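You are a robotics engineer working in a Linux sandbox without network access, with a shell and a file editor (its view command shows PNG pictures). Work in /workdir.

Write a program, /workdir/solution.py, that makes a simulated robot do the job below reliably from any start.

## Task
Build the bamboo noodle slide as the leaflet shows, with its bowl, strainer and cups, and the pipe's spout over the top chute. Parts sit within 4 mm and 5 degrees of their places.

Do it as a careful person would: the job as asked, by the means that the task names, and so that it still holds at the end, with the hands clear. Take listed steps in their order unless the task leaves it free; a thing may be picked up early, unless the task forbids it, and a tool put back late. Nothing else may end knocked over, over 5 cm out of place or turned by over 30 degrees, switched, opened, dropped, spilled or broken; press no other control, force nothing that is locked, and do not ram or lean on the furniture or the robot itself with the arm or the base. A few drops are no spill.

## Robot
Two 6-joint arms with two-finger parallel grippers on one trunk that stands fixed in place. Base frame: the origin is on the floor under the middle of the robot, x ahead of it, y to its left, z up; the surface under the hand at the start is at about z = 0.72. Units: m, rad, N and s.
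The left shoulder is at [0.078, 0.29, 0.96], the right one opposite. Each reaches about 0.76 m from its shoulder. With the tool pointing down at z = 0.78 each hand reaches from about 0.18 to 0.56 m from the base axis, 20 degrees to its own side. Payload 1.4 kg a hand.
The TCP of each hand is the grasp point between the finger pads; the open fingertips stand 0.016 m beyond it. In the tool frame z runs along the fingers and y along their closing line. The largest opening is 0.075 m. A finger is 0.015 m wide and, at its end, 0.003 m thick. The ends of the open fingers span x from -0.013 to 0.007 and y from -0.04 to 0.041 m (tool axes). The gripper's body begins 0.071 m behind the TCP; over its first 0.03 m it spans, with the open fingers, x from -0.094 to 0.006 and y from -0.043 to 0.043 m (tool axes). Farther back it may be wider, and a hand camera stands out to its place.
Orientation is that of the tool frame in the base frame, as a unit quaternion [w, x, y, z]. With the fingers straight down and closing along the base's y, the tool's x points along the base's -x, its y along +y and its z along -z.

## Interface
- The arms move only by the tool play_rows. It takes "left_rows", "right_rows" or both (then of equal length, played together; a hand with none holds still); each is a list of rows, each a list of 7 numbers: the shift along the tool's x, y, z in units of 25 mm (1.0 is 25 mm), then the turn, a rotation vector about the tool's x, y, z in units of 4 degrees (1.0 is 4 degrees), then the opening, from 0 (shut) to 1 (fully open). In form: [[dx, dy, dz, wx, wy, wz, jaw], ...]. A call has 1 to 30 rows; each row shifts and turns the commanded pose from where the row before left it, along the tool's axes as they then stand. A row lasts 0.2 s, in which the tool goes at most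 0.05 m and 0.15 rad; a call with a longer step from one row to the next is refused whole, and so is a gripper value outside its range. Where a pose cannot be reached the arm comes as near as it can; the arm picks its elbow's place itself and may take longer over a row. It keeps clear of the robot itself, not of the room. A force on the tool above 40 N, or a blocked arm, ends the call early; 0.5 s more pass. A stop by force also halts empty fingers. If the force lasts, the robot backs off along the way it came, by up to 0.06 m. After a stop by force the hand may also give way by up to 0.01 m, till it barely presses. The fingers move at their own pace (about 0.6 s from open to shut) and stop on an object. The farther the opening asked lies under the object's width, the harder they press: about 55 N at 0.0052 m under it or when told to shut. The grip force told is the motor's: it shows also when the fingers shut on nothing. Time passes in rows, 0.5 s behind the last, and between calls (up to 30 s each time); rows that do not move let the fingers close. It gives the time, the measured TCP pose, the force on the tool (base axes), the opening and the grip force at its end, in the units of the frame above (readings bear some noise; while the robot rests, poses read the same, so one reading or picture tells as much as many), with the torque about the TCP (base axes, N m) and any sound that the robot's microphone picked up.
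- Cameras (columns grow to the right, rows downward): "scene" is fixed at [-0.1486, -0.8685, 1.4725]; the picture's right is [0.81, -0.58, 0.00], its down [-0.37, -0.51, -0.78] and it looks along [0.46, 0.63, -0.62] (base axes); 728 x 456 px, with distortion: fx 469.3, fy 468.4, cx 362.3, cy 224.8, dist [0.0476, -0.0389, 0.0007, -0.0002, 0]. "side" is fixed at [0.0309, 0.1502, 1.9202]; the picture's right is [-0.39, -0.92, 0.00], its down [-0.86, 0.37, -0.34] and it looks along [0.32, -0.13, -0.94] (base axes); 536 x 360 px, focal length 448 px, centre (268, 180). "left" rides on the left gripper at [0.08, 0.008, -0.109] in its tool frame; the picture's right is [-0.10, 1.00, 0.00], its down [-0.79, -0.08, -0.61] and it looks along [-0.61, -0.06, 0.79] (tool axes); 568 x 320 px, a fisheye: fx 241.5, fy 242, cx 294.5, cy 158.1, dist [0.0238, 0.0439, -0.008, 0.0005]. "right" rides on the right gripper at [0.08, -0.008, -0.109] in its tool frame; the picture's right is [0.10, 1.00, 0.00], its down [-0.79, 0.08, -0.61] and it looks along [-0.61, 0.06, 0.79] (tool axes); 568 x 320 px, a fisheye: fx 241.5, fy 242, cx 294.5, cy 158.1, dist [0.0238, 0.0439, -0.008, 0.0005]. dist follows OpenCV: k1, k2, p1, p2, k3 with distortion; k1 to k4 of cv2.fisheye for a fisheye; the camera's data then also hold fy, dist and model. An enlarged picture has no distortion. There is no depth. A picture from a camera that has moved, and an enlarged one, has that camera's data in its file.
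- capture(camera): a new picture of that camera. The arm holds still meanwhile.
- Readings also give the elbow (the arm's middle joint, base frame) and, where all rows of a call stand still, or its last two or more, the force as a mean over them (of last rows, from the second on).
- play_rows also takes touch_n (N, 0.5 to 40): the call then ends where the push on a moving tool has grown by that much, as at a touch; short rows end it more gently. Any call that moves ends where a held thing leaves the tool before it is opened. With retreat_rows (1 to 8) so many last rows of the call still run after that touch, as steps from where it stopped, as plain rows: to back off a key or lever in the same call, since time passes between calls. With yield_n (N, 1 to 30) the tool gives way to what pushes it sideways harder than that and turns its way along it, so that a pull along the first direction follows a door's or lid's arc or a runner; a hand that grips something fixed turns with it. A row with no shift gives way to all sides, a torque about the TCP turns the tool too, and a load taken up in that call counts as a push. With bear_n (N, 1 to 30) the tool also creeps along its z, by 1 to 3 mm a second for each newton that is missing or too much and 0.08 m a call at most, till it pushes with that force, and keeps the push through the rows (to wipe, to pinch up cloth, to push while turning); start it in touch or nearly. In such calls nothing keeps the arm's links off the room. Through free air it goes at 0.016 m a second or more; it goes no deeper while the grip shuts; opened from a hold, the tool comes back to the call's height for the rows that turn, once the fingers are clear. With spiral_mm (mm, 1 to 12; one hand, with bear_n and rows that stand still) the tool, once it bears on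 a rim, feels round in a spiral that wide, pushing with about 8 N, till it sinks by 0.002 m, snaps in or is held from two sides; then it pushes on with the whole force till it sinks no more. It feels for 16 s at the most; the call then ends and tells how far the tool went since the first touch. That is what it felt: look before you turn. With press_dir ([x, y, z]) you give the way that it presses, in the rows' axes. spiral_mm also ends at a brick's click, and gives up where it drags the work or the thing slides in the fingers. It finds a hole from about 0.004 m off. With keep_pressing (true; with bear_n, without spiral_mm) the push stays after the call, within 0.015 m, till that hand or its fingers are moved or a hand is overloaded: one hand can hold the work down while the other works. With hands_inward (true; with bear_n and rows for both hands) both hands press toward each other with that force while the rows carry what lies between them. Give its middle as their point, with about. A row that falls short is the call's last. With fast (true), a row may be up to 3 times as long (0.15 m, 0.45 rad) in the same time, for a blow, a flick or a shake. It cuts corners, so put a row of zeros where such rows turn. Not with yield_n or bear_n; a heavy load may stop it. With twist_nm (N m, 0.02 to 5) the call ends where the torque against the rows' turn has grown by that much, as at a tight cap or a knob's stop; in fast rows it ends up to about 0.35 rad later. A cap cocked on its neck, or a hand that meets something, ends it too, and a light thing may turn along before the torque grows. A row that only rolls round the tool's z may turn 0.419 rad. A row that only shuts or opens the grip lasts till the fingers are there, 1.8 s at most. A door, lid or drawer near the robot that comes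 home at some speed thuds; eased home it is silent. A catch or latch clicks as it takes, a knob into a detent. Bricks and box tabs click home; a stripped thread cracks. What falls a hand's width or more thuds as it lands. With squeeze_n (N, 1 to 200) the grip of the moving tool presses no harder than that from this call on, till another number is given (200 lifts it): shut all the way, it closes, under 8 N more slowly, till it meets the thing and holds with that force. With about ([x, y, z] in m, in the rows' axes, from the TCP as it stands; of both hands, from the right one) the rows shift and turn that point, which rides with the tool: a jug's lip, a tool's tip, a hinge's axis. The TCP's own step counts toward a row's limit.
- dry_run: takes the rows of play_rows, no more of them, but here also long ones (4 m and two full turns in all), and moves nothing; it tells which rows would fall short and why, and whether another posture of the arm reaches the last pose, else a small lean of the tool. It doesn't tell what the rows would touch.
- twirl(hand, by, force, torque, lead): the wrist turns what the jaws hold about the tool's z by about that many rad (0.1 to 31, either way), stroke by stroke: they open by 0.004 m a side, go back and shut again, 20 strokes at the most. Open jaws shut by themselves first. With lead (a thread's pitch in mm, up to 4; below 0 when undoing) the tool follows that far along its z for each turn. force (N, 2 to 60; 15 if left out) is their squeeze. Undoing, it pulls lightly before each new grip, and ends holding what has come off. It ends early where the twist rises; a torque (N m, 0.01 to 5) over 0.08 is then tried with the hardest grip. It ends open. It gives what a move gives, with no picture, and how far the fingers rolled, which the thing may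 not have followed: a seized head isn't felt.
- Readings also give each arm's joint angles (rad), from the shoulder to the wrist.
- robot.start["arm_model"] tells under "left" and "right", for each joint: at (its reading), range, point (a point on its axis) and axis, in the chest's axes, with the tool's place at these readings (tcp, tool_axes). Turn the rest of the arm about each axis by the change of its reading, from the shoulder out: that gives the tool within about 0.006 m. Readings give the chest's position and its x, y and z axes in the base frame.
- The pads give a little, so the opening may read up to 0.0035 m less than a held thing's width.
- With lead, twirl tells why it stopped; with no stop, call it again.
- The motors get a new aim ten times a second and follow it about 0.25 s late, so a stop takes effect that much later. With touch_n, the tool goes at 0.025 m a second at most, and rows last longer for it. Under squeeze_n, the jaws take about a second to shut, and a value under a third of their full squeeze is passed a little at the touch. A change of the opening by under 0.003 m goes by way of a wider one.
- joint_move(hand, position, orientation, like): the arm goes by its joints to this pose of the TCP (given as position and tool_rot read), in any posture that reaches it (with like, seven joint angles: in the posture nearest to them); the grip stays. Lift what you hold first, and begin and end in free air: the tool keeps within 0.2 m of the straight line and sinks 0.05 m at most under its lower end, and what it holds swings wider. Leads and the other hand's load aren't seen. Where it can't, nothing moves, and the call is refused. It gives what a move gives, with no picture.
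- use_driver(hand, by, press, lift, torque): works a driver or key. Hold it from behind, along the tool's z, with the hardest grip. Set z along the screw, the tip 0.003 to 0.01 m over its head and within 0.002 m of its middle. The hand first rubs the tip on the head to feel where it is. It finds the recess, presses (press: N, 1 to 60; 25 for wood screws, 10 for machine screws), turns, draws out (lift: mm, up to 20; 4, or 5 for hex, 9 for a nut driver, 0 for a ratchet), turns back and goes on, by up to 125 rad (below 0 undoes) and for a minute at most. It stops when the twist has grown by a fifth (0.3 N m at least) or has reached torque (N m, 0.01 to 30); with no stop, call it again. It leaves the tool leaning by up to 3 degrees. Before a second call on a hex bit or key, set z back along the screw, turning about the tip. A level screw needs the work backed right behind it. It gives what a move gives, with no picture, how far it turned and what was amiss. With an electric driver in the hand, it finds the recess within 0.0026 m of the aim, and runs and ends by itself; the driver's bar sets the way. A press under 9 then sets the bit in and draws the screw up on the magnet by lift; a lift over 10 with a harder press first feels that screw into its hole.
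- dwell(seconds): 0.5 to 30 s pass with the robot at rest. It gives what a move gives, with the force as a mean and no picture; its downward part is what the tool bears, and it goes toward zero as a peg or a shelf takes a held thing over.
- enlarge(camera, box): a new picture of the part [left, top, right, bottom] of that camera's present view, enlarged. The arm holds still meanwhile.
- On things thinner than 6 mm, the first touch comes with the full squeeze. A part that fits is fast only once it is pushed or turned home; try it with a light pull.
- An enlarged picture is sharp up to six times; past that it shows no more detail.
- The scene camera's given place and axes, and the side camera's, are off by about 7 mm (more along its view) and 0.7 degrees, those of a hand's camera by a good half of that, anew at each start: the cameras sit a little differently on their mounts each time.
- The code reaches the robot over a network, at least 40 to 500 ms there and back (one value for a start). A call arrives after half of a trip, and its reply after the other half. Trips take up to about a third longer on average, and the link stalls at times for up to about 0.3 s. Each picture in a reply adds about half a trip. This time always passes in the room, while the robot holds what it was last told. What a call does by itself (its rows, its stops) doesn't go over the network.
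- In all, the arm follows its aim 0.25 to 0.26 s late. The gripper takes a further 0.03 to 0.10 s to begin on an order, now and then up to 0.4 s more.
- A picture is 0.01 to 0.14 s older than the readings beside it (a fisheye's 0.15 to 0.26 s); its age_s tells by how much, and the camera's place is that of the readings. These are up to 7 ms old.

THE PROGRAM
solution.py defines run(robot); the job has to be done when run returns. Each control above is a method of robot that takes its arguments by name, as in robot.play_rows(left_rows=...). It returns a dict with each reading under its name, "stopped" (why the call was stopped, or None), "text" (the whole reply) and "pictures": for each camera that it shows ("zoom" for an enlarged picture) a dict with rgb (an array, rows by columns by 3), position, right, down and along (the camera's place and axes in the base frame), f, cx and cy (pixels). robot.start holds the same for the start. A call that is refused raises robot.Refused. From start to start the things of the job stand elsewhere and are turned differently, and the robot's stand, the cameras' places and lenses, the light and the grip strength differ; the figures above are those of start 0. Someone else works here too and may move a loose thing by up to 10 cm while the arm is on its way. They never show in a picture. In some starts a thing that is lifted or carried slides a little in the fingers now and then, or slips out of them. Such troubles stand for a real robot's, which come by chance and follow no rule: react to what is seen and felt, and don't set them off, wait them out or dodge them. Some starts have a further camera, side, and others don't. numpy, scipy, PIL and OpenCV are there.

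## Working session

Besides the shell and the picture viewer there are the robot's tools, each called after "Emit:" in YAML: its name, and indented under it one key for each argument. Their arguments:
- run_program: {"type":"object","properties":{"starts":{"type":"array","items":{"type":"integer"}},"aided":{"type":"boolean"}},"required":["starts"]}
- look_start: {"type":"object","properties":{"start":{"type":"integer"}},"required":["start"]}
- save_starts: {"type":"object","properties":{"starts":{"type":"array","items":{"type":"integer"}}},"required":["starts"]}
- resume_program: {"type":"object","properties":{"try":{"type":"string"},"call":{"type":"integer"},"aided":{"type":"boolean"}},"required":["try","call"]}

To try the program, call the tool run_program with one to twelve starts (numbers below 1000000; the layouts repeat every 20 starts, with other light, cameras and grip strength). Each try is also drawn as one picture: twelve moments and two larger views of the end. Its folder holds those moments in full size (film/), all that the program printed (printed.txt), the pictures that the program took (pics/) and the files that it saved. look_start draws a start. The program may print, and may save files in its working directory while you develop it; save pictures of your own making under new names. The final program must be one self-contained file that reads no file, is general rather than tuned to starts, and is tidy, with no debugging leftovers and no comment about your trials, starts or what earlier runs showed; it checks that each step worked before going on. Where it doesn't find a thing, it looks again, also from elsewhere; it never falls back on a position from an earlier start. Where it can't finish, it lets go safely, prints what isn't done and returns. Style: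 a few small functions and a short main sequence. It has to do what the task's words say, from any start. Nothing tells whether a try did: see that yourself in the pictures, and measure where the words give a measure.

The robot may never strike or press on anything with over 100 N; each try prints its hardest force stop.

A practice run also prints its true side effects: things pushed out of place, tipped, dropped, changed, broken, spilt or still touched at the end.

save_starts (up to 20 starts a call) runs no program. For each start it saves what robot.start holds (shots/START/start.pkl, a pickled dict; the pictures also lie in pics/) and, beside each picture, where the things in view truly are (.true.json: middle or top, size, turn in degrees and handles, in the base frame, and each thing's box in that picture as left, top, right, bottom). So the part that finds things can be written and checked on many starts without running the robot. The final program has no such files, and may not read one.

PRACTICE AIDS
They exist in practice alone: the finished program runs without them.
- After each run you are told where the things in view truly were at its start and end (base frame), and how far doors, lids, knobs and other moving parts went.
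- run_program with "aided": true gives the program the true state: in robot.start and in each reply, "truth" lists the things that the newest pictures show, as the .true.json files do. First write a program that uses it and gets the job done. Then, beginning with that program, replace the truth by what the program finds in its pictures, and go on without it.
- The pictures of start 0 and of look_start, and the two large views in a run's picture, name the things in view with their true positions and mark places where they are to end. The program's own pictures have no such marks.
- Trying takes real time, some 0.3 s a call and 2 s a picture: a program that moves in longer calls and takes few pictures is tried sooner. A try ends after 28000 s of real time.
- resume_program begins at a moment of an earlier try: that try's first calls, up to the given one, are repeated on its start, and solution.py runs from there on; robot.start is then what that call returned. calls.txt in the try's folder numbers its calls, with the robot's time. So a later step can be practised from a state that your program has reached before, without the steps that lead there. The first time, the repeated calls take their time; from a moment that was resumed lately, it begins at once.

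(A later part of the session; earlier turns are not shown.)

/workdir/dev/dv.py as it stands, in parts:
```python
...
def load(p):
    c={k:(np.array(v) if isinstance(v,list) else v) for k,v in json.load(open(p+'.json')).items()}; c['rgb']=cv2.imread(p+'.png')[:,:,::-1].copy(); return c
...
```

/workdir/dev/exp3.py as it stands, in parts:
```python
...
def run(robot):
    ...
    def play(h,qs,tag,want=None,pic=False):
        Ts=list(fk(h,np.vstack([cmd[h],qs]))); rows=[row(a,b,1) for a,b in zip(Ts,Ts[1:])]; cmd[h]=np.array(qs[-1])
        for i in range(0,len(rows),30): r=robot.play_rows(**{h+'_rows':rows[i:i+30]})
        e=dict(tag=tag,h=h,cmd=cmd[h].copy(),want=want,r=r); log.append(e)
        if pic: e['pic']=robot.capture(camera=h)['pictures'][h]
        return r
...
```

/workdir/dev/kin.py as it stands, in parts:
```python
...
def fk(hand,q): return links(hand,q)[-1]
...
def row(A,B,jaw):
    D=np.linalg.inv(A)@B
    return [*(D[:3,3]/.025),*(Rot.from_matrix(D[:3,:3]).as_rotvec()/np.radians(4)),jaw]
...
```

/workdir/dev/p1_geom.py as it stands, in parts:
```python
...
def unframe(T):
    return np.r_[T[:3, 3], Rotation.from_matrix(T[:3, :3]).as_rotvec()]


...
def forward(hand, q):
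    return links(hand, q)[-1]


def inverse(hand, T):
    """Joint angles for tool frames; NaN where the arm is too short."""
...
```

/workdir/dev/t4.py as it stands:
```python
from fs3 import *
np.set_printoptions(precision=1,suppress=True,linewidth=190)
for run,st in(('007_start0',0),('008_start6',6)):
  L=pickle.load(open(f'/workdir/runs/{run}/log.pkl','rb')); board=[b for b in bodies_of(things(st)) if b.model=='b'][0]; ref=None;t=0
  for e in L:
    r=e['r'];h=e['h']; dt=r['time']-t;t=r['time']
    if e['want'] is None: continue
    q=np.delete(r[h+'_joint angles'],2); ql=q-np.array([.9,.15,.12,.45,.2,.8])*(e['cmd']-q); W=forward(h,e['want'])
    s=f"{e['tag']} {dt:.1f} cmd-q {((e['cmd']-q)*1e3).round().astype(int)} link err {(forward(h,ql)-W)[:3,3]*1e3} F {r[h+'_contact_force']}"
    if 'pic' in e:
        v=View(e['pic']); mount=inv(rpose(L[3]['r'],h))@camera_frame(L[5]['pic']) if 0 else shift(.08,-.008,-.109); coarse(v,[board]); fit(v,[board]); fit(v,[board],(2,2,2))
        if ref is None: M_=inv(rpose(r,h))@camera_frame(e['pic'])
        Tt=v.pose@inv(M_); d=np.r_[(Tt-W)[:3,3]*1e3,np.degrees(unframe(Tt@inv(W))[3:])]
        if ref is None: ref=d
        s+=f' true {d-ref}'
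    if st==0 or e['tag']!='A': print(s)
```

```bash
cd /workdir/dev; for f in dv.py t1.py t3.py fitshapes.py fs3.py truth.py mont.py exp2.py; do echo "#### $f"; cat $f; done
```

```text
#### dv.py
import json,pickle,glob,sys,os
sys.path.insert(0,'/workdir/dev')
for _f in sorted(glob.glob('/workdir/dev/p[0-9]*_*.py')): exec(compile(open(_f).read(),_f,'exec'))
from mont import mont
from truth import things
np.set_printoptions(precision=4,suppress=True,linewidth=170)
def load(p):
    c={k:(np.array(v) if isinstance(v,list) else v) for k,v in json.load(open(p+'.json')).items()}; c['rgb']=cv2.imread(p+'.png')[:,:,::-1].copy(); return c
def rpose(r,h):
    T=np.eye(4); T[:3,3]=r[h+'_position']; T[:3,:3]=Rotation.from_quat(r[h+'_tool_rot'],scalar_first=True).as_matrix(); return T
def overlay(view,bodies,which=None,k=2):
    im=cv2.resize(view.picture['rgb'][:,:,::-1],None,fx=k,fy=k,interpolation=cv2.INTER_CUBIC); sk=Sketch(view,bodies)
    for b in which or bodies:
        p,n,s=sk.edges(b,3.0)
        if len(p):
            for u in view.project(apply(b.pose,p)): cv2.circle(im,tuple(np.round((u+.5)*k-.5).astype(int)),0 if k<3 else 1,(255,0,255),-1)
    return im
def synth(view,bodies):
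    sk=Sketch(view,bodies); return np.clip(sk.colour[sk.faces],0,255).astype('u1')[:,:,::-1].copy()
class B:
    def __init__(s,mesh,pose): s.mesh,s.pose=mesh,pose
#### t1.py
from dv import *
import time
L=pickle.load(open('/workdir/runs/005_start0/log.pkl','rb'))
board=B(Mesh(board_grids(BP)),shift(.433,-.099,.72)@turn(2,np.radians(-89)))
def coarse(view,bodies,reach=36):
    sk=Sketch(view,bodies); P,N,S=[],[],[]
    for b in bodies:
        p,n,s=sk.edges(b,5); P.append(view.project(apply(b.pose,p)));N.append(n);S.append(s)
    P,N,S=map(np.concatenate,(P,N,S)); best=(0,)
    g=np.arange(-reach,reach+1,3.); G=np.stack(np.meshgrid(g,g),-1).reshape(-1,2)
    sm=tones(cv2.GaussianBlur(view.rgb,(0,0),1.5))
    Q=P[:,None]+G
    sc=likeness(view.sample(Q+2.5*N[:,None],sm)-view.sample(Q-2.5*N[:,None],sm),S[:,None]).mean(0)
    d=G[sc.argmax()]/view.focal
    view.pose=view.pose@frame([0,0,0,d[1],-d[0],0]); return sc.max()
def fit(view,bodies,reaches=(10,8,6,4,3,2,2)):
    for reach in reaches:
        sk=Sketch(view,bodies); W,N,S=[],[],[]
        for b in bodies:
            p,n,s=sk.edges(b); W.append(apply(b.pose,p));N.append(n);S.append(s)
        W,N,S=map(np.concatenate,(W,N,S)); px=view.project(W); off,m=match_edges(view,px,N,S,reach)
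        C=apply(inv(view.pose),W)
        J=np.stack([((view.pixels(apply(frame(-e*1e-5),C))-px)*N).sum(1)/1e-5 for e in np.eye(6)],1)
        d=np.zeros(6)
        for it in range(6):
            w=m**2/(1+((off-J@d)/(reach/4))**2)
            d=np.linalg.solve((J.T*w)@J+np.diag([1/.02**2]*3+[1/.1**2]*3),(J.T*w)@off)
        view.pose=view.pose@frame(d)
    return m.mean(),np.sqrt((w*(off-J@d)**2).sum()/w.sum())
if __name__=='__main__':
  out=[];ims=[]
  for i,e in enumerate(L[:-1]):
    if e['tag']!='pic': continue
    h=e['h']; v=View(e['r']['pictures'][h]); p0=v.pose.copy(); t=time.time()
    c=coarse(v,[board]); m=fit(v,[board]); r=L[i-1]['r']
    print(i,h[0],'%.2f %.2f %.2f t%.1f'%(c,*m,time.time()-t),((v.pose[:3,3]-p0[:3,3])*1e3).round(1),np.degrees(unframe(v.pose@inv(p0))[3:]).round(1))
    out.append(dict(i=i,h=h,pose=v.pose,p0=p0,m=m,q=np.delete(r[h+'_joint angles'],2),cmd=L[i-1]['cmd'],tool=rpose(r,h))); ims.append(overlay(v,[board]))
  pickle.dump(out,open('/workdir/dev/cal0.pkl','wb')); mont(ims[::14],2,'/workdir/v/m.png',.8)
#### t3.py
from dv import *
C=pickle.load(open('cal1.pkl','rb'))
def grav(h,q):
    L=links(h,q); s=-SIDE[h]
    com=[(1,[0,0,.13],1.2),(2,[-.05,0,.13],1.0),(3,[0,0,.04],.4),(4,[0,0,.02],.4),(5,[-.04,0,-.09],.7)]
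    ax=[(0,2,s),(1,1,1),(2,1,1),(3,1,1),(4,0,s),(4,2,s)]
    out=[]
    for j,(li,a,sg) in enumerate(ax):
        T=L[li]; out.append(sum(m*np.cross(apply(L[k],c)-T[:3,3],-9.81*Z)@T[:3,a]*sg for k,c,m in com if k>=j))
    return np.array(out)
DB=np.array([5.5,26,20,17,12,30])/1e3
for h in SIDE:
    D=[c for c in C if c['h']==h]
    mount=inv(D[0]['tool'])@D[0]['p0']
    for c in D:
        c['q']=(c['q']+inverse(h,c['p0']@inv(mount)))/2; c['g']=grav(h,c['q']); c['e']=np.clip((inverse(h,c['cmd'])-c['q'])/DB,-1,1)
    def res(x,use):
        P={k:np.zeros(6) for k in('off','cam','sag','dir','gs','base','gain','sin','cos','sin2','cos2')}
        for i,k in enumerate(use): P[k]=x[6*i:6*i+6]
        out=[]
        for c in D:
            q=c['q']+P['off']+P['sag']*c['g']/3+P['dir']*c['e']+P['gs']*np.tanh(c['g']/.1)+P['gain']*(c['q']-[0,.7,1.3,.5,1.57,0])+P['sin']*np.sin(c['q'])+P['cos']*np.cos(c['q'])+P['sin2']*np.sin(2*c['q'])+P['cos2']*np.cos(2*c['q'])
            T=shift(.06,.3*SIDE[h],.96)@frame(P['base'])@shift(-.06,-.3*SIDE[h],-.96)@forward(h,q)@mount@frame(P['cam'])
            out.append(np.r_[(c['pose'][:3,3]-T[:3,3])/.001,unframe(c['pose']@inv(T))[3:]/.004])
        return np.r_[np.ravel(out),x/.03]
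    for use in(['off','cam','sag','dir','base'],):
        s=least_squares(res,np.zeros(6*len(use)),args=(use,),loss='soft_l1'); r=s.fun[:6*len(D)].reshape(-1,6)
        print(h,use,'pos mm',r[:,:3].std(0).round(1),'deg',np.degrees(r[:,3:].std(0)*.004).round(2))
        if len(use) in(2,6) or use[-1]=='dir':
            for i,k in enumerate(use): print('     ',k,(s.x[6*i:6*i+6]*1e3).round(1))
    x=s.x.reshape(-1,6); P=dict(zip(use,x)); Bm=shift(.06,.3*SIDE[h],.96)@frame(P['base'])@shift(-.06,-.3*SIDE[h],-.96)
    for c in D: c['dq']=(inverse(h,inv(Bm)@c['pose']@inv(mount@frame(P['cam'])))-c['q']-P['off'])*1e3
im=np.full((700,1800,3),255,'u1')
for r,k in enumerate(('e','g')):
  for j in range(6):
    m=max(abs(c[k][j]) for c in C)+1e-6
    cv2.line(im,(j*300,r*350+175),(j*300+290,r*350+175),(200,200,200)); cv2.line(im,(j*300+150,r*350),(j*300+150,r*350+340),(200,200,200)); cv2.putText(im,f'{k}{j+1} max {m:.2f}',(j*300,r*350+20),0,.5,0)
    for c in C: cv2.circle(im,(int(j*300+150+130*c[k][j]/m),int(r*350+175-4*c['dq'][j])),3,(255,0,0) if c['h']=='left' else (0,0,255),-1 if c['i']-2 not in[d['i'] for d in C]+[0,67] else 1)
cv2.imwrite('/workdir/v/m.png',im)
#### fitshapes.py
from ba import *
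from t1 import coarse,fit
GREEN,DARK,CREAM,BROWN,INSIDE=(110,145,68),(60,85,42),(235,220,180),(100,68,48),(165,155,105)
BP.update(y1=(-13.57,-1.7),y2=(97.8,65.1),b1=(-109.1,75.75),b2=(20.8,75.7),w=(-175.9,75.7),c1=(-165,-72.1),c2=(-165,-2.1),bowl=(142.4,-51),sock=(18.05,12.4,35,1.2),cup=(27.1,22,24),big=(38,33,24),deck=(19.5,1.5,2))
def cane(P,band,n):
    r,ch,chh=P['r']; a,b=P['band']; h=P['h%d'%n][0]
    pr=[(0,0,GREEN),(r-ch,0,GREEN),(r,chh,GREEN),(r,a,band),(r,b,GREEN)]
    for z in P.get('n%d'%n,()): pr+=[(r,z-P['nw'][0],DARK),(r,z+P['nw'][0],GREEN)]
    return pr+[(r,h,GREEN)],h
def canes(P):
    g=[]
    return g
def post(P,n):
    pr,h=cane(P,[RED,YELLOW,BLUE][n],n); r,z1,r2,z2=P['peg']
    return lathe(pr+[(r,h,CREAM),(r,h+z1,CREAM),(r2,h+z2,CREAM),(0,h+z2,0)])
def pipe(P):
    pr,h=cane(P,WHITE,3); r,z,sl,l=P['spout']
    return lathe(pr+[(0,h,0)])+lathe([(r,9,CREAM),(r,l,CREAM),(0,l,0)],shift(z=z/1000)@turn(1,np.pi/2+np.radians(sl)),16)
def cup(P):
    r0,r1,h,t=P['o']; a,b=P['s']; f=lambda z:r0+(r1-r0)*z/h
    return lathe([(0,0,WHITE),(r0,0,WHITE),(f(a),a,BLUE),(f(b),b,WHITE),(r1,h,(225,)*3),(r1-t,h,dim(WHITE,.75)),(r0-t,5,dim(WHITE,.5)),(0,5,0)],sides=32)
def bowl(P):
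    rf,hf,r0,h0,r1,h,t=P['o']; ri,hi=P['i']; N=(70,90,145)
    return lathe([(0,0,N),(rf,0,N),(rf,hf,N),(r0,h0,N),(r1,h,N),(r1-t,h,(190,195,210)),(ri,hi,(150,150,160)),(0,hi,0)],sides=32)
def strainer(P):
    ro,ri,h,z=P['rim']; a,b,c,d,e=P['b']; W=(140,118,70)
    return lathe([(0,0,W),(a,0,W),(b,c,W),(d,z,PALE),(ro,z,PALE),(ro,h,CREAM),(ri,h,dim(PALE,.8)),(ri,e,W),(b-4,c+2,W),(a-2,3,W),(0,3,0)],sides=32)
def chute(P):
    ro,ri,dep=P['r']; x0,x1,zc,sl=P['l']; fr,fx=P['f']; nx,=P['n']; wall,=P['w']
    T=shift(z=zc/1000)@turn(1,np.radians(sl)); a=np.radians(np.linspace(90-dep,90+dep,13))
    def arc(r,x,d=None): return np.stack([x+0*a,-r*np.cos(a),-r*np.sin(a)],-1)/1000
    def lid(r,x): p=arc(r,x); p[:,2]=p[0,2]; return p
    def grid(rows,cols): return [(apply(T,np.array(rows)),cols,False)]
    xs=np.r_[np.linspace(x0,nx-.8,9),np.linspace(nx+.8,x1,10)]; xi=np.r_[x0+wall,xs[1:]]
    g=grid([arc(ro,x) for x in xs],[GREEN]*8+[DARK]+[GREEN]*9)
    g+=grid([arc(ro,x1),arc(ri,x1)]+[arc(ri,x) for x in xi[-2::-1]]+[lid(ri,x0+wall)],[PALE]+[INSIDE]*18+[dim(INSIDE,.8)])
    g+=grid([lid(ri,x0+wall),lid(ro,x0),arc(ro,x0)],[PALE,PALE])
    for s in(0,-1):
        rows=[[arc(ri,x)[s] for x in xi],[arc(ro,x)[s] for x in xs]]
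        g+=grid(rows[::-1] if s==0 else rows,[PALE])
    for x in(fx,fx+130):
        top=zc-x*np.tan(np.radians(sl))-ro+3
        g+=lathe([(7,8,dim(BROWN,.4)),(7,0,BROWN),(fr,0,BROWN),(fr,top,0)],shift(x/1000))
    return g
def holder(P):
    ro,ri,h=P['s']; dk,=P['d']; dx,dy=P['g']
    g=block((-.052,-.11,0),(.052,.11,dk/1000),PALE,step=.0207,flat=True)
    for i in(-1,1):
        for j in(-3,-1,1,3):
            if (i,j)!=(1,3): g+=lathe([(ro,dk,PALE),(ro,h,PALE),(ri,h,dim(PALE,.7)),(ri,dk,dim(PALE,.5)),(0,dk,0)],shift(i*dx/1000,j*dy/1000))
    return g
C0=dict(r=(12,1.5,2),band=(20,34),nw=(1,),peg=(6,9,4,12.5))
M=dict(b=(board_grids,BP),red=(lambda P:post(P,0),dict(C0,h0=(43,))),yel=(lambda P:post(P,1),dict(C0,h1=(93,),n1=(68.5,))),blu=(lambda P:post(P,2),dict(C0,h2=(143,),n2=(68.5,123.5))),
 pipe=(pipe,dict(r=(12,1.5,2),band=(20,34),nw=(1,),h3=(236,),n3=(68.5,123.5,178),spout=(6.5,222,8,57))),cup=(cup,dict(o=(21,26,50,2.5),s=(36,41))),bowl=(bowl,dict(o=(31,7,41,8,48,42,2.5),i=(30,10))),
 strainer=(strainer,dict(rim=(50,39,34,27),b=(22,36,12,43,26))),chute=(chute,dict(r=(23.5,20,78),l=(-125,125,52.5,4),f=(15,-85),n=(-7,),w=(4,))),holder=(holder,dict(s=(18.5,13.5,28),d=(14,),g=(29,29))))
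KEY={'noodle':'b','short':'red','medium':'yel','tall':'blu','bamboo water':'pipe','white':'cup','blue':'bowl','woven':'strainer','bamboo chute':'chute','cane':'holder'}
def bodies_of(ts):
    out=[]
    for t in ts:
        m=[v for k,v in KEY.items() if t['name'].startswith(k)][0]; T=shift(*t['centre'][:2],t['foot_top_z'][0])@turn(2,np.radians(t['yaw']))
        if m=='pipe': T=T@shift(-.0225)
        if t['tilt']>60: T=shift(*t['centre'])@turn(2,np.radians(t['yaw']))@turn(0,np.pi/2)@shift(z=-.028)
        b=B(Mesh(M[m][0](M[m][1])),T); b.model=m; b.dofs=[0,1,5] if m in('pipe','chute','holder','b') else [0,1]
        if t['tilt']>60: b.dofs=[0,2,4]
        out.append(b)
    return out
if __name__=='__main__':
    L=pickle.load(open('/workdir/runs/006_start4/log.pkl','rb')); bs=bodies_of(things(4)); board=[b for b in bs if b.model=='b'][0]
    v=View(L[8]['pic']); coarse(v,[board]); fit(v,[board]); sp=v.pose
    views={i:View(L[i]['pic'],sp.copy(),(.002,.002)) for i in range(9)}
    for i,zs in[(11,[12,13]),(16,[17,18]),(19,[20,21]),(23,[24]),(25,[26,27])]:
        v=View(L[i]['pic']); print(coarse(v,bs),fit(v,bs))
        for z in zs: views[z]=View(L[z]['pic'],v.pose.copy(),(.003,.01))
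    pickle.dump({i:v.pose for i,v in views.items()},open('vp.pkl','wb'))
    mont([synth(views[i],bs)//2+views[i].picture['rgb'][:,:,::-1]//2 for i in(3,1,7,13,12,26)],3,'/workdir/v/m.png',.85)
#### fs3.py
from fitshapes import *
def finger(P,s,gap):
    rows=[(16,-4,7,0,2.5),(-8,-26,7,.6,7.5),(-28,-45,7,1.8,15),(-46,-94,7,3,24),(-58,-94,7,3,24)]
    rects=[np.array([(a,s*(gap/2+c),z),(b,s*(gap/2+c),z),(b,s*(gap/2+d),z),(a,s*(gap/2+d),z)][::int(s)])/1000 for z,a,b,c,d in rows]
    return sum((prism(lo,hi,(60,60,60),.03) for hi,lo in zip(rects,rects[1:])),[])
def grip(gap): return finger(0,1,gap)+finger(0,-1,gap)+block((-.094,-.062,-.071),(.006,.062,-.056),(60,60,60),step=.03)+block((-.094,-.043,-.082),(.006,.043,-.071),(60,60,60),step=.03)+lathe([(29,-200,(60,60,60)),(29,-82,0)],shift(-.044),12)
if __name__=='__main__':
  L=pickle.load(open('/workdir/runs/006_start4/log.pkl','rb')); vp=pickle.load(open('vp.pkl','rb')); bs=bodies_of(things(4))
  views={i:View(L[i]['pic'],p,(.002,.002) if i<9 else (.01,.03)) for i,p in vp.items()}
  G=Mesh(grip(75))
  for i,v in views.items():
    if i>9: v.blockers=[B(G,v.pose@inv(camera_frame(v.picture))@rpose(L[i]['r'],'right'))]
  for f in ('002','004','005','006'):
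    pass
  FX=[('b',k) for k in BP if k not in('sock','cup','big','deck')]+[('b','sock',2),('chute','l',0),('chute','l',1),('pipe','h3'),('cup','o',2),('bowl','o',5),('strainer','rim',2)]
  bundle(list(views.values()),M,bs,[10,8,8,6,6,4,4,3,3,3,2,2,2],FX,sig=1.5)
  for b in bs: print(b.model,unframe(b.pose)[[0,1,5]],end='; ')
  mont([overlay(views[i],bs,k=1) for i in(0,1,6,7,13,12,26,27,20)],3,'/workdir/v/m.png',1)
  pickle.dump(({k:v[1] for k,v in M.items()},{i:v.pose for i,v in views.items()},[b.pose for b in bs]),open('fit1.pkl','wb'))
#### truth.py
import json,glob,sys
def things(s):
    out=[]
    for f in sorted(glob.glob(f'/workdir/shots/{s}/pics/*.true.json')):
        for t in json.load(open(f))['things']:
            if not any(o['name']==t['name'] and o['centre']==t['centre'] for o in out): out.append(t)
    return sorted(out,key=lambda t:t['name'])
if __name__=='__main__':
    import pickle
    for s in range(20):
        d=pickle.load(open(f'/workdir/shots/{s}/start.pkl','rb'))
        print('--',s,list(d['pictures']),d['left_position'],d['right_position'],d['chest position'], d['pictures']['scene']['position'])
        for t in things(s): print('  ',t['name'][:14].ljust(14),t['centre'],t['size'],t['yaw'],t['tilt'],t['foot_top_z'],{k:v for k,v in t.items() if k not in('name','centre','size','yaw','tilt','foot_top_z','box')} or '')
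#### mont.py
import sys,cv2,numpy as np
def mont(ims,cols,out,scale=1.0,labels=None):
    ims=[cv2.imread(i) if isinstance(i,str) else i for i in ims]
    if scale!=1: ims=[cv2.resize(i,None,fx=scale,fy=scale,interpolation=cv2.INTER_AREA if scale<1 else cv2.INTER_CUBIC) for i in ims]
    H=max(i.shape[0] for i in ims);W=max(i.shape[1] for i in ims)
    rows=-(-len(ims)//cols)
    M=np.zeros((rows*H,cols*W,3),np.uint8)
    for k,i in enumerate(ims):
        r,c=divmod(k,cols); M[r*H:r*H+i.shape[0],c*W:c*W+i.shape[1]]=i
        if labels: cv2.putText(M,str(labels[k]),(c*W+3,r*H+14),0,.5,(0,0,255),1)
    cv2.imwrite(out,M)
if __name__=='__main__':
    fs=sys.argv[4:]
    mont(fs,int(sys.argv[2]),sys.argv[1],float(sys.argv[3]),[f.split('/')[-1][:-4] for f in fs])
#### exp2.py
import pickle
def run(robot):
    log=[]; cmd={h:pose(robot.start,h) for h in SIDE}; last={}
    def go(h,q,jaw=1):
        q0=ik(h,cmd[h]); n=int(max(np.abs(q-q0).max()/.07,2))+1
        Ts=[cmd[h]]+list(fk(h,q0+(q-q0)*np.linspace(0,1,n+1)[1:,None]))
        rows=[row(a,b,jaw) for a,b in zip(Ts,Ts[1:])]+[[0]*6+[jaw]]*2
        cmd[h]=Ts[-1]
        for i in range(0,len(rows),30): r=robot.play_rows(**{h+'_rows':rows[i:i+30]})
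        if r['stopped'] or any('reach' in k for k in r): print(r['text'])
        last.update(r)
    def shot(tag,cam,box=None):
        r=robot.enlarge(camera=cam,box=[float(b) for b in box]) if box is not None else robot.capture(camera=cam)
        p=list(r['pictures'].values())[0]; log.append(dict(tag=tag,cam=cam,pic=p,cmd=dict(cmd),r=dict(last))); return p
    def zoom(tag,cam,P,rad,c=None):
        c=c or robot.start['pictures'][cam]; u=project(c,P); k=rad*c['f']/np.linalg.norm(np.array(P)-c['position'])
        H,W=c['rgb'].shape[:2]; box=np.clip([u[0]-k,u[1]-k,u[0]+k,u[1]+k],0,[W,H,W,H])
        if box[2]-box[0]>10 and box[3]-box[1]>10: shot(tag,cam,box)
    def look(h,C,az,tilt,roll=0):
        T=tool([0,0,0],az,tilt,roll); T[:3,3]=C-T[:3,:3]@[.08,0,-.109]; q=ik(h,T)
        assert np.all(q>LOW) and np.all(q<HIGH),q
        return q
    for tag,P,r in[('bowl',(.57,-.443,.741),.06),('pipe',(.68,-.385,.9),.07),('pipe',(.68,-.385,.77),.07),('holder',(.577,-.298,.79),.12),('red',(.369,-.445,.748),.05),('lying',(.439,-.211,.732),.05),('cup',(.381,-.045,.745),.05),('chute',(.518,.261,.748),.1),('board',(.572,0,.74),.15)]: zoom(tag,'scene',P,r)
    zoom('grip','scene',np.array(robot.start['right_position'])+[0,0,.08],.16)
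    zoom('grip','scene',np.array(robot.start['left_position'])+[0,0,.08],.16)
    go('right',look('right',[.25,-.55,.98],0,.3))
    go('right',look('right',[.30,-.60,.80],.35,.6))
    c=shot('r1','right')
    zoom('bowl','right',(.57,-.443,.741),.09,c); zoom('red','right',(.369,-.445,.748),.055,c); zoom('pipe','right',(.68,-.385,.84),.14,c)
    zoom('grip','scene',cmd['right'][:3,3]+[-.06,0,.06],.16)
    go('right',look('right',[.25,-.55,.98],0,.3))
    go('right',look('right',[.25,-.30,.92],.3,.1)); c=shot('r2','right')
    zoom('lying','right',(.439,-.211,.732),.06,c); zoom('strainer','right',(.358,-.232,.737),.085,c)
    go('right',look('right',[.22,-.12,.82],.4,.45)); c=shot('r3','right')
    zoom('cup','right',(.381,-.045,.745),.06,c); zoom('lying','right',(.439,-.211,.732),.06,c);zoom('strainer','right',(.358,-.232,.737),.085,c)
    go('right',look('right',[.25,-.30,.98],.3,.2))
    go('right',look('right',[.40,-.10,.93],.5,.25)); c=shot('r4','right')
    zoom('board','right',(.518,.02,.75),.07,c)
    go('right',look('right',[.40,.03,.90],1.2,.8)); c=shot('r5','right')
    zoom('chute','right',(.47,.261,.748),.09,c); zoom('chute','right',(.58,.261,.748),.09,c)
    go('right',look('right',[.30,-.15,1.0],1.2,.9)); c=shot('r6','right')
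    for k,(roll,jaw) in enumerate([(0,1),(1.57,1),(-1.57,1),(0,0)]):
        go('left',ik('left',tool([.36,.15,.94],-.3,.15,roll)),jaw)
        zoom('grip','right',[.36,.15,1.01],.14,c); zoom('grip','scene',[.38,.15,1.04],.17)
        if roll==0: shot('own','left'); shot('own','left',[190,90,400,300])
    pickle.dump(log,open('log.pkl','wb'))
```

View /workdir/start0/pics/000_scene.png

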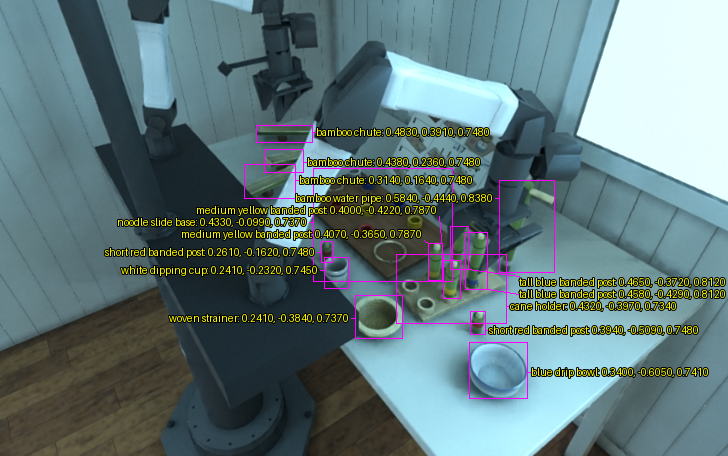

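```bash
cd /workdir/dev; python - <<'E'
s=open('exp3.py').read()
s=s.replace("""        Ts=list(fk(h,np.vstack([cmd[h],qs]))); rows""","""        way=[cmd[h]]
        for q in qs:
            a=way[-1]; n=int(max(np.abs(np.array(row(fk(h,a),fk(h,q),1)[:6])).max()*1.8/2,0))+1
            way+=list(a+(q-a)*np.linspace(0,1,n+1)[1:,None])
        Ts=list(fk(h,np.array(way))); rows""")
s=s.replace("def run(robot):\n    log=[];","def run(robot):\n    log=[]\n    try: main(robot,log)\n    finally: pickle.dump(log,open('log.pkl','wb'))\ndef main(robot,log):\n    log+=[];")
open('exp3.py','w').write(s)
E
cat kin.py exp3.py > ../solution.py; python -c "import ast;ast.parse(open('../solution.py').read())"; sed -i "s/('007_start0',0),('008_start6',6)/('008_start0',0),('008_start6',6)/" t4.py
```

```text
(no output)
```

Emit:
run_program:
  starts: [0,6]

```text
start 0: the program ran to its end; ended at 87 s after 57 calls; force stops 0; side effects: none; picture: runs/008_start0/film.png
truly, at the start (base frame, m): noodle slide base middle [0.433, -0.099, 0.737], turned -89.0 degrees; short red banded post middle [0.394, -0.509, 0.748], turned -167.0 degrees; short red banded post middle [0.261, -0.162, 0.748], turned -88.0 degrees; bamboo chute middle [0.314, 0.164, 0.748], turned -179.0 degrees; medium yellow banded post middle [0.407, -0.365, 0.787], turned -97.0 degrees; medium yellow banded post middle [0.4, -0.422, 0.787], turned -97.0 degrees; bamboo chute middle [0.438, 0.236, 0.748], turned -2.0 degrees; tall blue banded post middle [0.465, -0.372, 0.812], turned -97.0 degrees; tall blue banded post middle [0.458, -0.429, 0.812], turned -97.0 degrees; bamboo chute middle [0.483, 0.391, 0.748], turned 135.0 degrees; bamboo water pipe middle [0.584, -0.444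, 0.838], turned -71.0 degrees; blue drip bowl middle [0.34, -0.605, 0.741], turned -102.0 degrees; woven strainer middle [0.241, -0.384, 0.737], turned -82.0 degrees; white dipping cup middle [0.229, 0.015, 0.745], turned 31.0 degrees; white dipping cup middle [0.241, -0.232, 0.745], turned -3.0 degrees; cane holder middle [0.432, -0.397, 0.734], turned -97.0 degrees
truly, at the end (base frame, m): noodle slide base middle [0.433, -0.099, 0.737], turned -89.0 degrees; short red banded post middle [0.394, -0.509, 0.748], turned -167.0 degrees; short red banded post middle [0.261, -0.162, 0.748], turned -88.0 degrees; bamboo chute middle [0.314, 0.164, 0.748], turned -179.0 degrees; medium yellow banded post middle [0.407, -0.365, 0.787], turned -97.0 degrees; medium yellow banded post middle [0.4, -0.422, 0.787], turned -97.0 degrees; bamboo chute middle [0.438, 0.236, 0.748], turned -2.0 degrees; tall blue banded post middle [0.465, -0.372, 0.812], turned -97.0 degrees; tall blue banded post middle [0.458, -0.429, 0.812], turned -97.0 degrees; bamboo chute middle [0.483, 0.391, 0.748], turned 135.0 degrees; bamboo water pipe middle [0.584, -0.444, 0.838], turned -71.0 degrees; blue drip bowl middle [0.34, -0.605, 0.741], turned -102.0 degrees; woven strainer middle [0.241, -0.384, 0.737], turned -82.0 degrees; white dipping cup middle [0.229, 0.015, 0.745], turned 31.0 degrees; white dipping cup middle [0.241, -0.232, 0.745], turned -3.0 degrees; leaflet middle [0.688, -0.154, 0.853], turned -93.0 degrees

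start 6: the program ran to its end; ended at 95 s after 57 calls; force stops 0; side effects: none; picture: runs/008_start6/film.png
truly, at the start (base frame, m): noodle slide base middle [0.435, -0.045, 0.737], turned -86.0 degrees; short red banded post middle [0.344, -0.435, 0.748], turned -124.0 degrees; short red banded post middle [0.415, -0.425, 0.748], turned 25.0 degrees; bamboo chute middle [0.394, 0.205, 0.748], turned 179.0 degrees; medium yellow banded post middle [0.384, -0.3, 0.787], turned -88.0 degrees; medium yellow banded post middle [0.386, -0.358, 0.787], turned -88.0 degrees; bamboo chute middle [0.524, 0.304, 0.748], turned -11.0 degrees; tall blue banded post middle [0.442, -0.298, 0.812], turned -88.0 degrees; tall blue banded post middle [0.444, -0.356, 0.812], turned -88.0 degrees; bamboo chute middle [0.411, 0.424, 0.748], turned -14.0 degrees; bamboo water pipe middle [0.612, -0.391, 0.838], turned -52.0 degrees; blue drip bowl middle [0.233, -0.486, 0.741], turned 43.0 degrees; woven strainer middle [0.222, -0.32, 0.737], turned 110.0 degrees; white dipping cup middle [0.215, 0.219, 0.745], turned 152.0 degrees; white dipping cup middle [0.254, -0.193, 0.745], turned 163.0 degrees; cane holder middle [0.414, -0.328, 0.734], turned -88.0 degrees
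truly, at the end (base frame, m): noodle slide base middle [0.435, -0.045, 0.737], turned -86.0 degrees; short red banded post middle [0.344, -0.435, 0.748], turned -124.0 degrees; short red banded post middle [0.415, -0.425, 0.748], turned 25.0 degrees; bamboo chute middle [0.394, 0.205, 0.748], turned 179.0 degrees; medium yellow banded post middle [0.384, -0.3, 0.787], turned -88.0 degrees; medium yellow banded post middle [0.386, -0.358, 0.787], turned -88.0 degrees; bamboo chute middle [0.524, 0.304, 0.748], turned -11.0 degrees; tall blue banded post middle [0.442, -0.298, 0.812], turned -88.0 degrees; tall blue banded post middle [0.444, -0.356, 0.812], turned -88.0 degrees; bamboo chute middle [0.411, 0.424, 0.748], turned -14.0 degrees; bamboo water pipe middle [0.612, -0.391, 0.838], turned -52.0 degrees; blue drip bowl middle [0.233, -0.486, 0.741], turned 43.0 degrees; woven strainer middle [0.222, -0.32, 0.737], turned 110.0 degrees; white dipping cup middle [0.215, 0.219, 0.745], turned 152.0 degrees; white dipping cup middle [0.254, -0.193, 0.745], turned 163.0 degrees; leaflet middle [0.711, -0.115, 0.853], turned -91.0 degrees
```

```bash
cd /workdir/dev; python t4.py
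```

```text
A 1.1 cmd-q [  5  21  18 -29  12  22] link err [-5.2 -2.3 -3.6] F [0.5, -0.7, 0.8]
A 0.8 cmd-q [  3  20  21 -22  12   9] link err [-3.2  1.6 -3.2] F [1.0, 0.3, 2.1]
A 0.8 cmd-q [  3  20  21 -21  12   9] link err [-2.7  1.8 -2.7] F [1.2, -0.6, 2.2] true [0. 0. 0. 0. 0. 0.]
A 1.1 cmd-q [  3  22  20 -21  12   9] link err [-3.1  1.7 -2.3] F [0.3, -0.2, 1.9]
A 0.8 cmd-q [  3  23  20 -20  12   9] link err [-2.6  1.9 -1.7] F [1.2, -0.2, 2.1]
A 0.9 cmd-q [  3  24  17 -20  12   9] link err [-3.4  1.5 -2.2] F [0.2, -0.1, 1.3] true [-0.8 -0.2 -0.  -0.  -0.   0. ]
A 1.0 cmd-q [  3  25  17 -19  12   9] link err [-3.   1.7 -1.6] F [0.3, 0.1, 1.8]
A 0.9 cmd-q [  3  23  18 -21  12   9] link err [-3.6  1.4 -2.4] F [0.7, 0.1, 2.0]
A 0.8 cmd-q [  3  21  21 -22  11   9] link err [-2.9  1.5 -2.3] F [1.2, -0.7, 1.6] true [-0.3  0.1  0.4  0.  -0.1  0. ]
A 1.1 cmd-q [  3  20  21 -20  11   8] link err [-2.8  1.6 -2.8] F [0.4, 0.2, 2.5]
A 0.8 cmd-q [  3  19  23 -22  11   8] link err [-2.9  1.6 -3. ] F [0.7, 0.3, 2.4]
A 0.8 cmd-q [  3  23  19 -21  11   8] link err [-3.2  1.5 -2.3] F [-0.5, -0.2, 2.0] true [-1.7 -0.4 -0.8 -0.  -0.   0. ]
B 2.3 cmd-q [  7  24  13 -18  16  13] link err [-2.7 -2.1 -3.2] F [-0.9, -0.6, 1.4] true [-0.5 -1.9  0.6  0.2 -0.2  0.4]
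B 2.2 cmd-q [  3  27   6 -10  12  11] link err [-3.2  0.9 -3.4] F [0.4, -0.4, 2.0] true [-1.3 -1.2 -0.5  0.  -0.3  0.3]
B 2.3 cmd-q [  8  28  10 -14  17  16] link err [-1.7 -2.4 -1.8] F [1.0, -0.9, 1.3] true [-0.2 -2.   0.5  0.3 -0.2  0.4]
B 2.2 cmd-q [  6  24  13 -12  16  12] link err [-1.2 -0.6 -2.8] F [-1.0, -0.3, 1.7] true [ 0.1 -1.3  0.4  0.3 -0.3  0.2]
B 2.3 cmd-q [  5  21  11 -16  16  13] link err [-3.5 -0.6 -5.1] F [-0.5, -0.8, 2.2] true [-1.1 -1.6 -1.6  0.1  0.1  0.3]
B 2.2 cmd-q [  7  25  10 -15  15  12] link err [-2.6 -1.7 -3.6] F [-0.1, -0.2, 2.9] true [-0.7 -2.1 -0.7  0.2 -0.1  0.2]
B 2.3 cmd-q [ 7 28  2 -9 18 13] link err [-3.1 -1.6 -4. ] F [0.4, 0.1, 1.9] true [-1.1 -1.7 -0.6  0.3 -0.1  0.3]
B 2.3 cmd-q [  5  28   6 -14  13  11] link err [-3.4 -0.8 -2.9] F [-0.1, -1.0, 2.5] true [-1.  -1.2  0.5  0.2 -0.3  0.3]
dwell 2.8 cmd-q [  5  26   6 -14  13   6] link err [-3.7 -0.5 -3.9] F [-0.9, -1.9, 0.8]
C 5.0 cmd-q [-1 -4 -5 -4  1  6] link err [-3.8 -0.7 -3.6] F [2.0, 0.4, 0.0] true [-1.7 -3.2 -0.1 -0.5 -0.1  2.4]
C 5.3 cmd-q [-2 -1 -8 -3  2  8] link err [-4.5 -0.4 -3.1] F [1.3, 1.3, -0.4] true [-2.1 -3.1 -0.  -0.6 -0.   2.6]
C 5.2 cmd-q [ 3 -1  0 -4  2  9] link err [-0.6 -3.4 -0.8] F [5.1, 1.5, 1.0] true [-0.1 -3.   2.1 -0.3 -0.3  2.6]
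C 5.3 cmd-q [ 1  0 -5  2  1 11] link err [-0.7 -1.8 -1.6] F [0.0, -0.6, -0.9] true [-0.6 -2.7  1.  -0.5 -0.4  2.7]
C 5.2 cmd-q [ 0 -1  4 -6  2 10] link err [-0.7 -0.8  0.6] F [0.2, 1.1, 0.0] true [ 0.9 -2.4  3.6 -0.3 -0.6  2.6]
C 5.3 cmd-q [-1 -3 -3 -3  0  7] link err [-2.6 -0.4 -2.5] F [0.8, 0.4, -0.5] true [-1.3 -2.2  0.2 -0.5 -0.2  2.6]
D0 2.2 cmd-q [  5  26   9 -16  14  13] link err [-3.6 -0.4 -3.4] F [0.2, -0.5, 2.3]
D1 1.1 cmd-q [  3  23  12 -25  14   8] link err [-6.7  0.6 -4.1] F [0.4, -0.3, 1.3] true [-3.6 -1.3 -0.3 -0.2  0.5 -0.1]
D0 2.4 cmd-q [  7  23  14 -18  18  11] link err [-2.6 -1.  -3.5] F [1.1, -0.7, 2.8]
D1 1.9 cmd-q [  7  23  16 -18  16   4] link err [-1.8 -0.5 -2.5] F [0.9, -0.3, 2.3] true [-0.7 -1.  -0.2  0.2  0.1 -0.3]
D0 2.4 cmd-q [  7  25  11 -14  14  11] link err [-1.7 -1.5 -3.2] F [-0.8, -1.1, 2.9]
D1 3.5 cmd-q [  5  24  16 -15  14   6] link err [-1.3  1.1 -1.9] F [0.3, -0.6, 2.5] true [ 0.  -0.6  0.3  0.2 -0.2 -0.2]
B 2.6 cmd-q [  5  24  17 -18   5  10] link err [-1.3 -1.7 -2.1] F [1.5, 0.0, 2.5] true [-1.2 -0.8 -1.   0.  -0.  -0. ]
B 2.6 cmd-q [  6  15  25 -24   8  14] link err [-1.7 -2.6 -4.6] F [-0.6, -1.1, 0.8] true [-1.4 -1.  -3.3 -0.1  0.3  0.2]
B 2.5 cmd-q [  4  25  15 -19   6  11] link err [-2.7 -0.8 -2.2] F [0.7, -0.3, 3.1] true [-2.  -0.6 -1.2  0.  -0.  -0. ]
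B 2.6 cmd-q [  4  25  10 -16   7   8] link err [-3.3 -1.1 -3.5] F [0.4, -0.9, 2.1] true [-2.6 -0.6 -2.   0.  -0.  -0.1]
B 2.6 cmd-q [  5  23  11 -14   9  13] link err [-2.  -1.4 -4.1] F [0.8, -0.6, 2.8] true [-2.  -0.5 -2.7  0.1 -0.   0.2]
B 2.5 cmd-q [  6  25  16 -20   8  12] link err [-2.1 -2.1 -2.1] F [0.3, 0.4, 3.2] true [-1.8 -0.9 -1.4  0.1  0.   0.1]
B 2.6 cmd-q [  7  24  13 -16   7   9] link err [-1.5 -3.  -3.2] F [0.9, -0.8, 2.5] true [-1.5 -1.1 -1.7  0.1 -0.  -0.1]
B 2.6 cmd-q [  5  24  11 -17   8   9] link err [-2.9 -1.5 -3.7] F [0.4, 0.1, 1.9] true [-2.3 -0.5 -2.   0.1  0.1 -0. ]
dwell 3.2 cmd-q [  5  24  11 -14   6   6] link err [-1.8 -1.2 -3.6] F [0.1, -1.1, 1.6]
C 5.2 cmd-q [-1  0 -3 -1 -3  9] link err [-1.3 -0.8 -0.9] F [1.1, -0.2, 0.1] true [-2.  -0.6  2.8 -0.5 -0.5  2.8]
C 5.6 cmd-q [ 0 -1 -6  2 -2  4] link err [-1.2 -1.5 -2.4] F [3.9, 0.6, 0.7] true [-1.2 -2.3  1.1 -0.5 -0.3  2.4]
C 5.5 cmd-q [-1  2  0  0 -1  9] link err [-0.1  0.1  0.9] F [-0.3, -0.1, -0.2] true [-0.9 -1.2  4.  -0.4 -0.6  2.8]
C 5.6 cmd-q [ -1  -2 -10   4  -3   8] link err [-2.4 -1.1 -4.1] F [1.3, 0.0, -0.3] true [-3.4 -1.7 -0.7 -0.6 -0.1  2.7]
C 5.6 cmd-q [ 0  1 -5 -2 -2 10] link err [-1.7 -2.1 -0.9] F [-0.9, -0.8, -0.9] true [-2.3 -1.5  2.2 -0.5 -0.2  2.9]
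C 5.6 cmd-q [-1 -8  1 -3 -2  7] link err [-1.9 -0.5 -3.9] F [0.9, 0.1, -1.3] true [-2.2 -1.4 -1.  -0.7  0.   2.7]
D0 2.5 cmd-q [  5  21  19 -21   7   9] link err [-2.2 -1.  -3.3] F [0.1, -1.1, 2.2]
D1 1.2 cmd-q [  3  17  24 -34   5   6] link err [-5.9 -0.8 -4.1] F [0.7, -1.0, 2.4] true [-2.7 -0.1 -2.2 -0.2  0.5 -0.1]
D0 2.8 cmd-q [ 5 28  2 -9 11 13] link err [-3.  -0.8 -4.3] F [0.8, -0.5, 1.7]
D1 1.9 cmd-q [  5  24  12 -18   7   4] link err [-3.  -1.  -3.4] F [0.0, 0.2, 1.5] true [-2.1  0.2 -1.2  0.1 -0.1 -0.2]
D0 3.0 cmd-q [ 8 28  2 -4  9 11] link err [-0.1 -2.9 -4.1] F [1.9, 0.0, 2.7]
D1 3.6 cmd-q [  5  24  10 -13   7   6] link err [-2.  -0.7 -3.8] F [-0.8, -1.5, 2.7] true [-2.1  0.  -2.1  0.1 -0.1 -0.1]
```

```bash
cd /workdir/dev; cat > t5.py <<'E'
from dv import *
def jac(h,q):
    T=forward(h,q); return np.array([np.r_[(U:=forward(h,q+e*1e-5))[:3,3]-T[:3,3],unframe(U@inv(T))[3:]]/1e-5 for e in np.eye(6)]).T
for run in('005_start0','008_start0','008_start6'):
    L=pickle.load(open(f'/workdir/runs/{run}/log.pkl','rb')); E,Tq=[],[]
    for e in L:
        r=e['r']; h=e.get('h')
        if h is None or h+'_joint angles' not in r: continue
        q=np.delete(r[h+'_joint angles'],2); c=e['cmd']; c=inverse(h,c) if c.ndim==2 else c
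        E.append(c-q); Tq.append(jac(h,q).T@np.r_[r[h+'_contact_force'],r[h+'_wrist_torque']])
    E,Tq=np.array(E),np.array(Tq)
    k=(E*Tq).sum(0)/(E*E).sum(0); print(run,len(E),'K',k,'res',(Tq-k*E).std(0),'sd',Tq.std(0),'|e| med',np.median(abs(E),0)*1e3)
print(L[5]['r']['text'])
E
python t5.py; python mont.py /workdir/v/m.png 4 0.6 $(for s in 0 1 2 3 4 5 6 7 8 9 10 11 12 13 14 15 16 17 18 19; do ls /workdir/shots/$s/pics/*scene.png; done)
```

```text
005_start0 80 K [-22.2304  17.1905 -92.6557  30.011   -0.7215  -1.497 ] res [0.3024 0.7999 0.7424 1.2062 0.1274 0.176 ] sd [0.3271 0.8858 1.7845 1.3356 0.1278 0.1787] |e| med [ 5.1387 21.783  16.1921 15.5648 11.6606 18.177 ]
008_start0 36 K [-38.1943 -32.3339 -40.7798  -2.3465  -0.6129  -4.0966] res [0.2156 0.5166 0.5323 0.4743 0.085  0.0303] sd [0.2341 0.5876 0.7016 0.4805 0.0862 0.0354] |e| med [ 2.9843 22.5592 13.7641 16.0567 11.7123  9.0279]
008_start6 36 K [-44.9496 -40.1547 -32.2511  -3.3957   4.4075  -5.4023] res [0.2521 0.5128 0.556  0.3979 0.0895 0.035 ] sd [0.2359 0.6924 0.6844 0.4086 0.0862 0.0427] |e| med [ 4.7158 22.5321 15.9388 18.8013  5.      8.7285]
time: 12.1
left_position: [0.2938, 0.459, 1.0253]
left_tool_rot: [0.106, -0.295, 0.949, 0.037]
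left_contact_force: [1.4, -0.3, -1.8]
left_wrist_torque: [0.08, -0.03, 0.04]
left_finger_gap: 0.075
left_grip_force: 0.0
left_joint angles: [-0.593, 0.014, 0.0, 1.616, 1.286, 1.58, 0.009]
left_elbow: [0.0799, 0.3131, 1.2241]
right_position: [0.4998, -0.0988, 0.855]
right_tool_rot: [0.137, -0.031, 0.989, 0.048]
right_contact_force: [0.8, 0.1, 2.2]
right_wrist_torque: [0.01, 0.09, 0.06]
right_finger_gap: 0.075
right_grip_force: 0.1
right_joint angles: [0.401, 0.785, 0.0, 1.223, 0.84, 1.58, 0.339]
right_elbow: [0.2502, -0.2188, 1.1469]
right joints allow a turn about the tool's z of: [1.745, -2.443]
chest position: [0.0, -0.0, 0.9601]
chest axes: [[1.0, 0.0, 0.0], [0.0, 1.0, 0.0], [0.0, 0.0, 1.0]]
```

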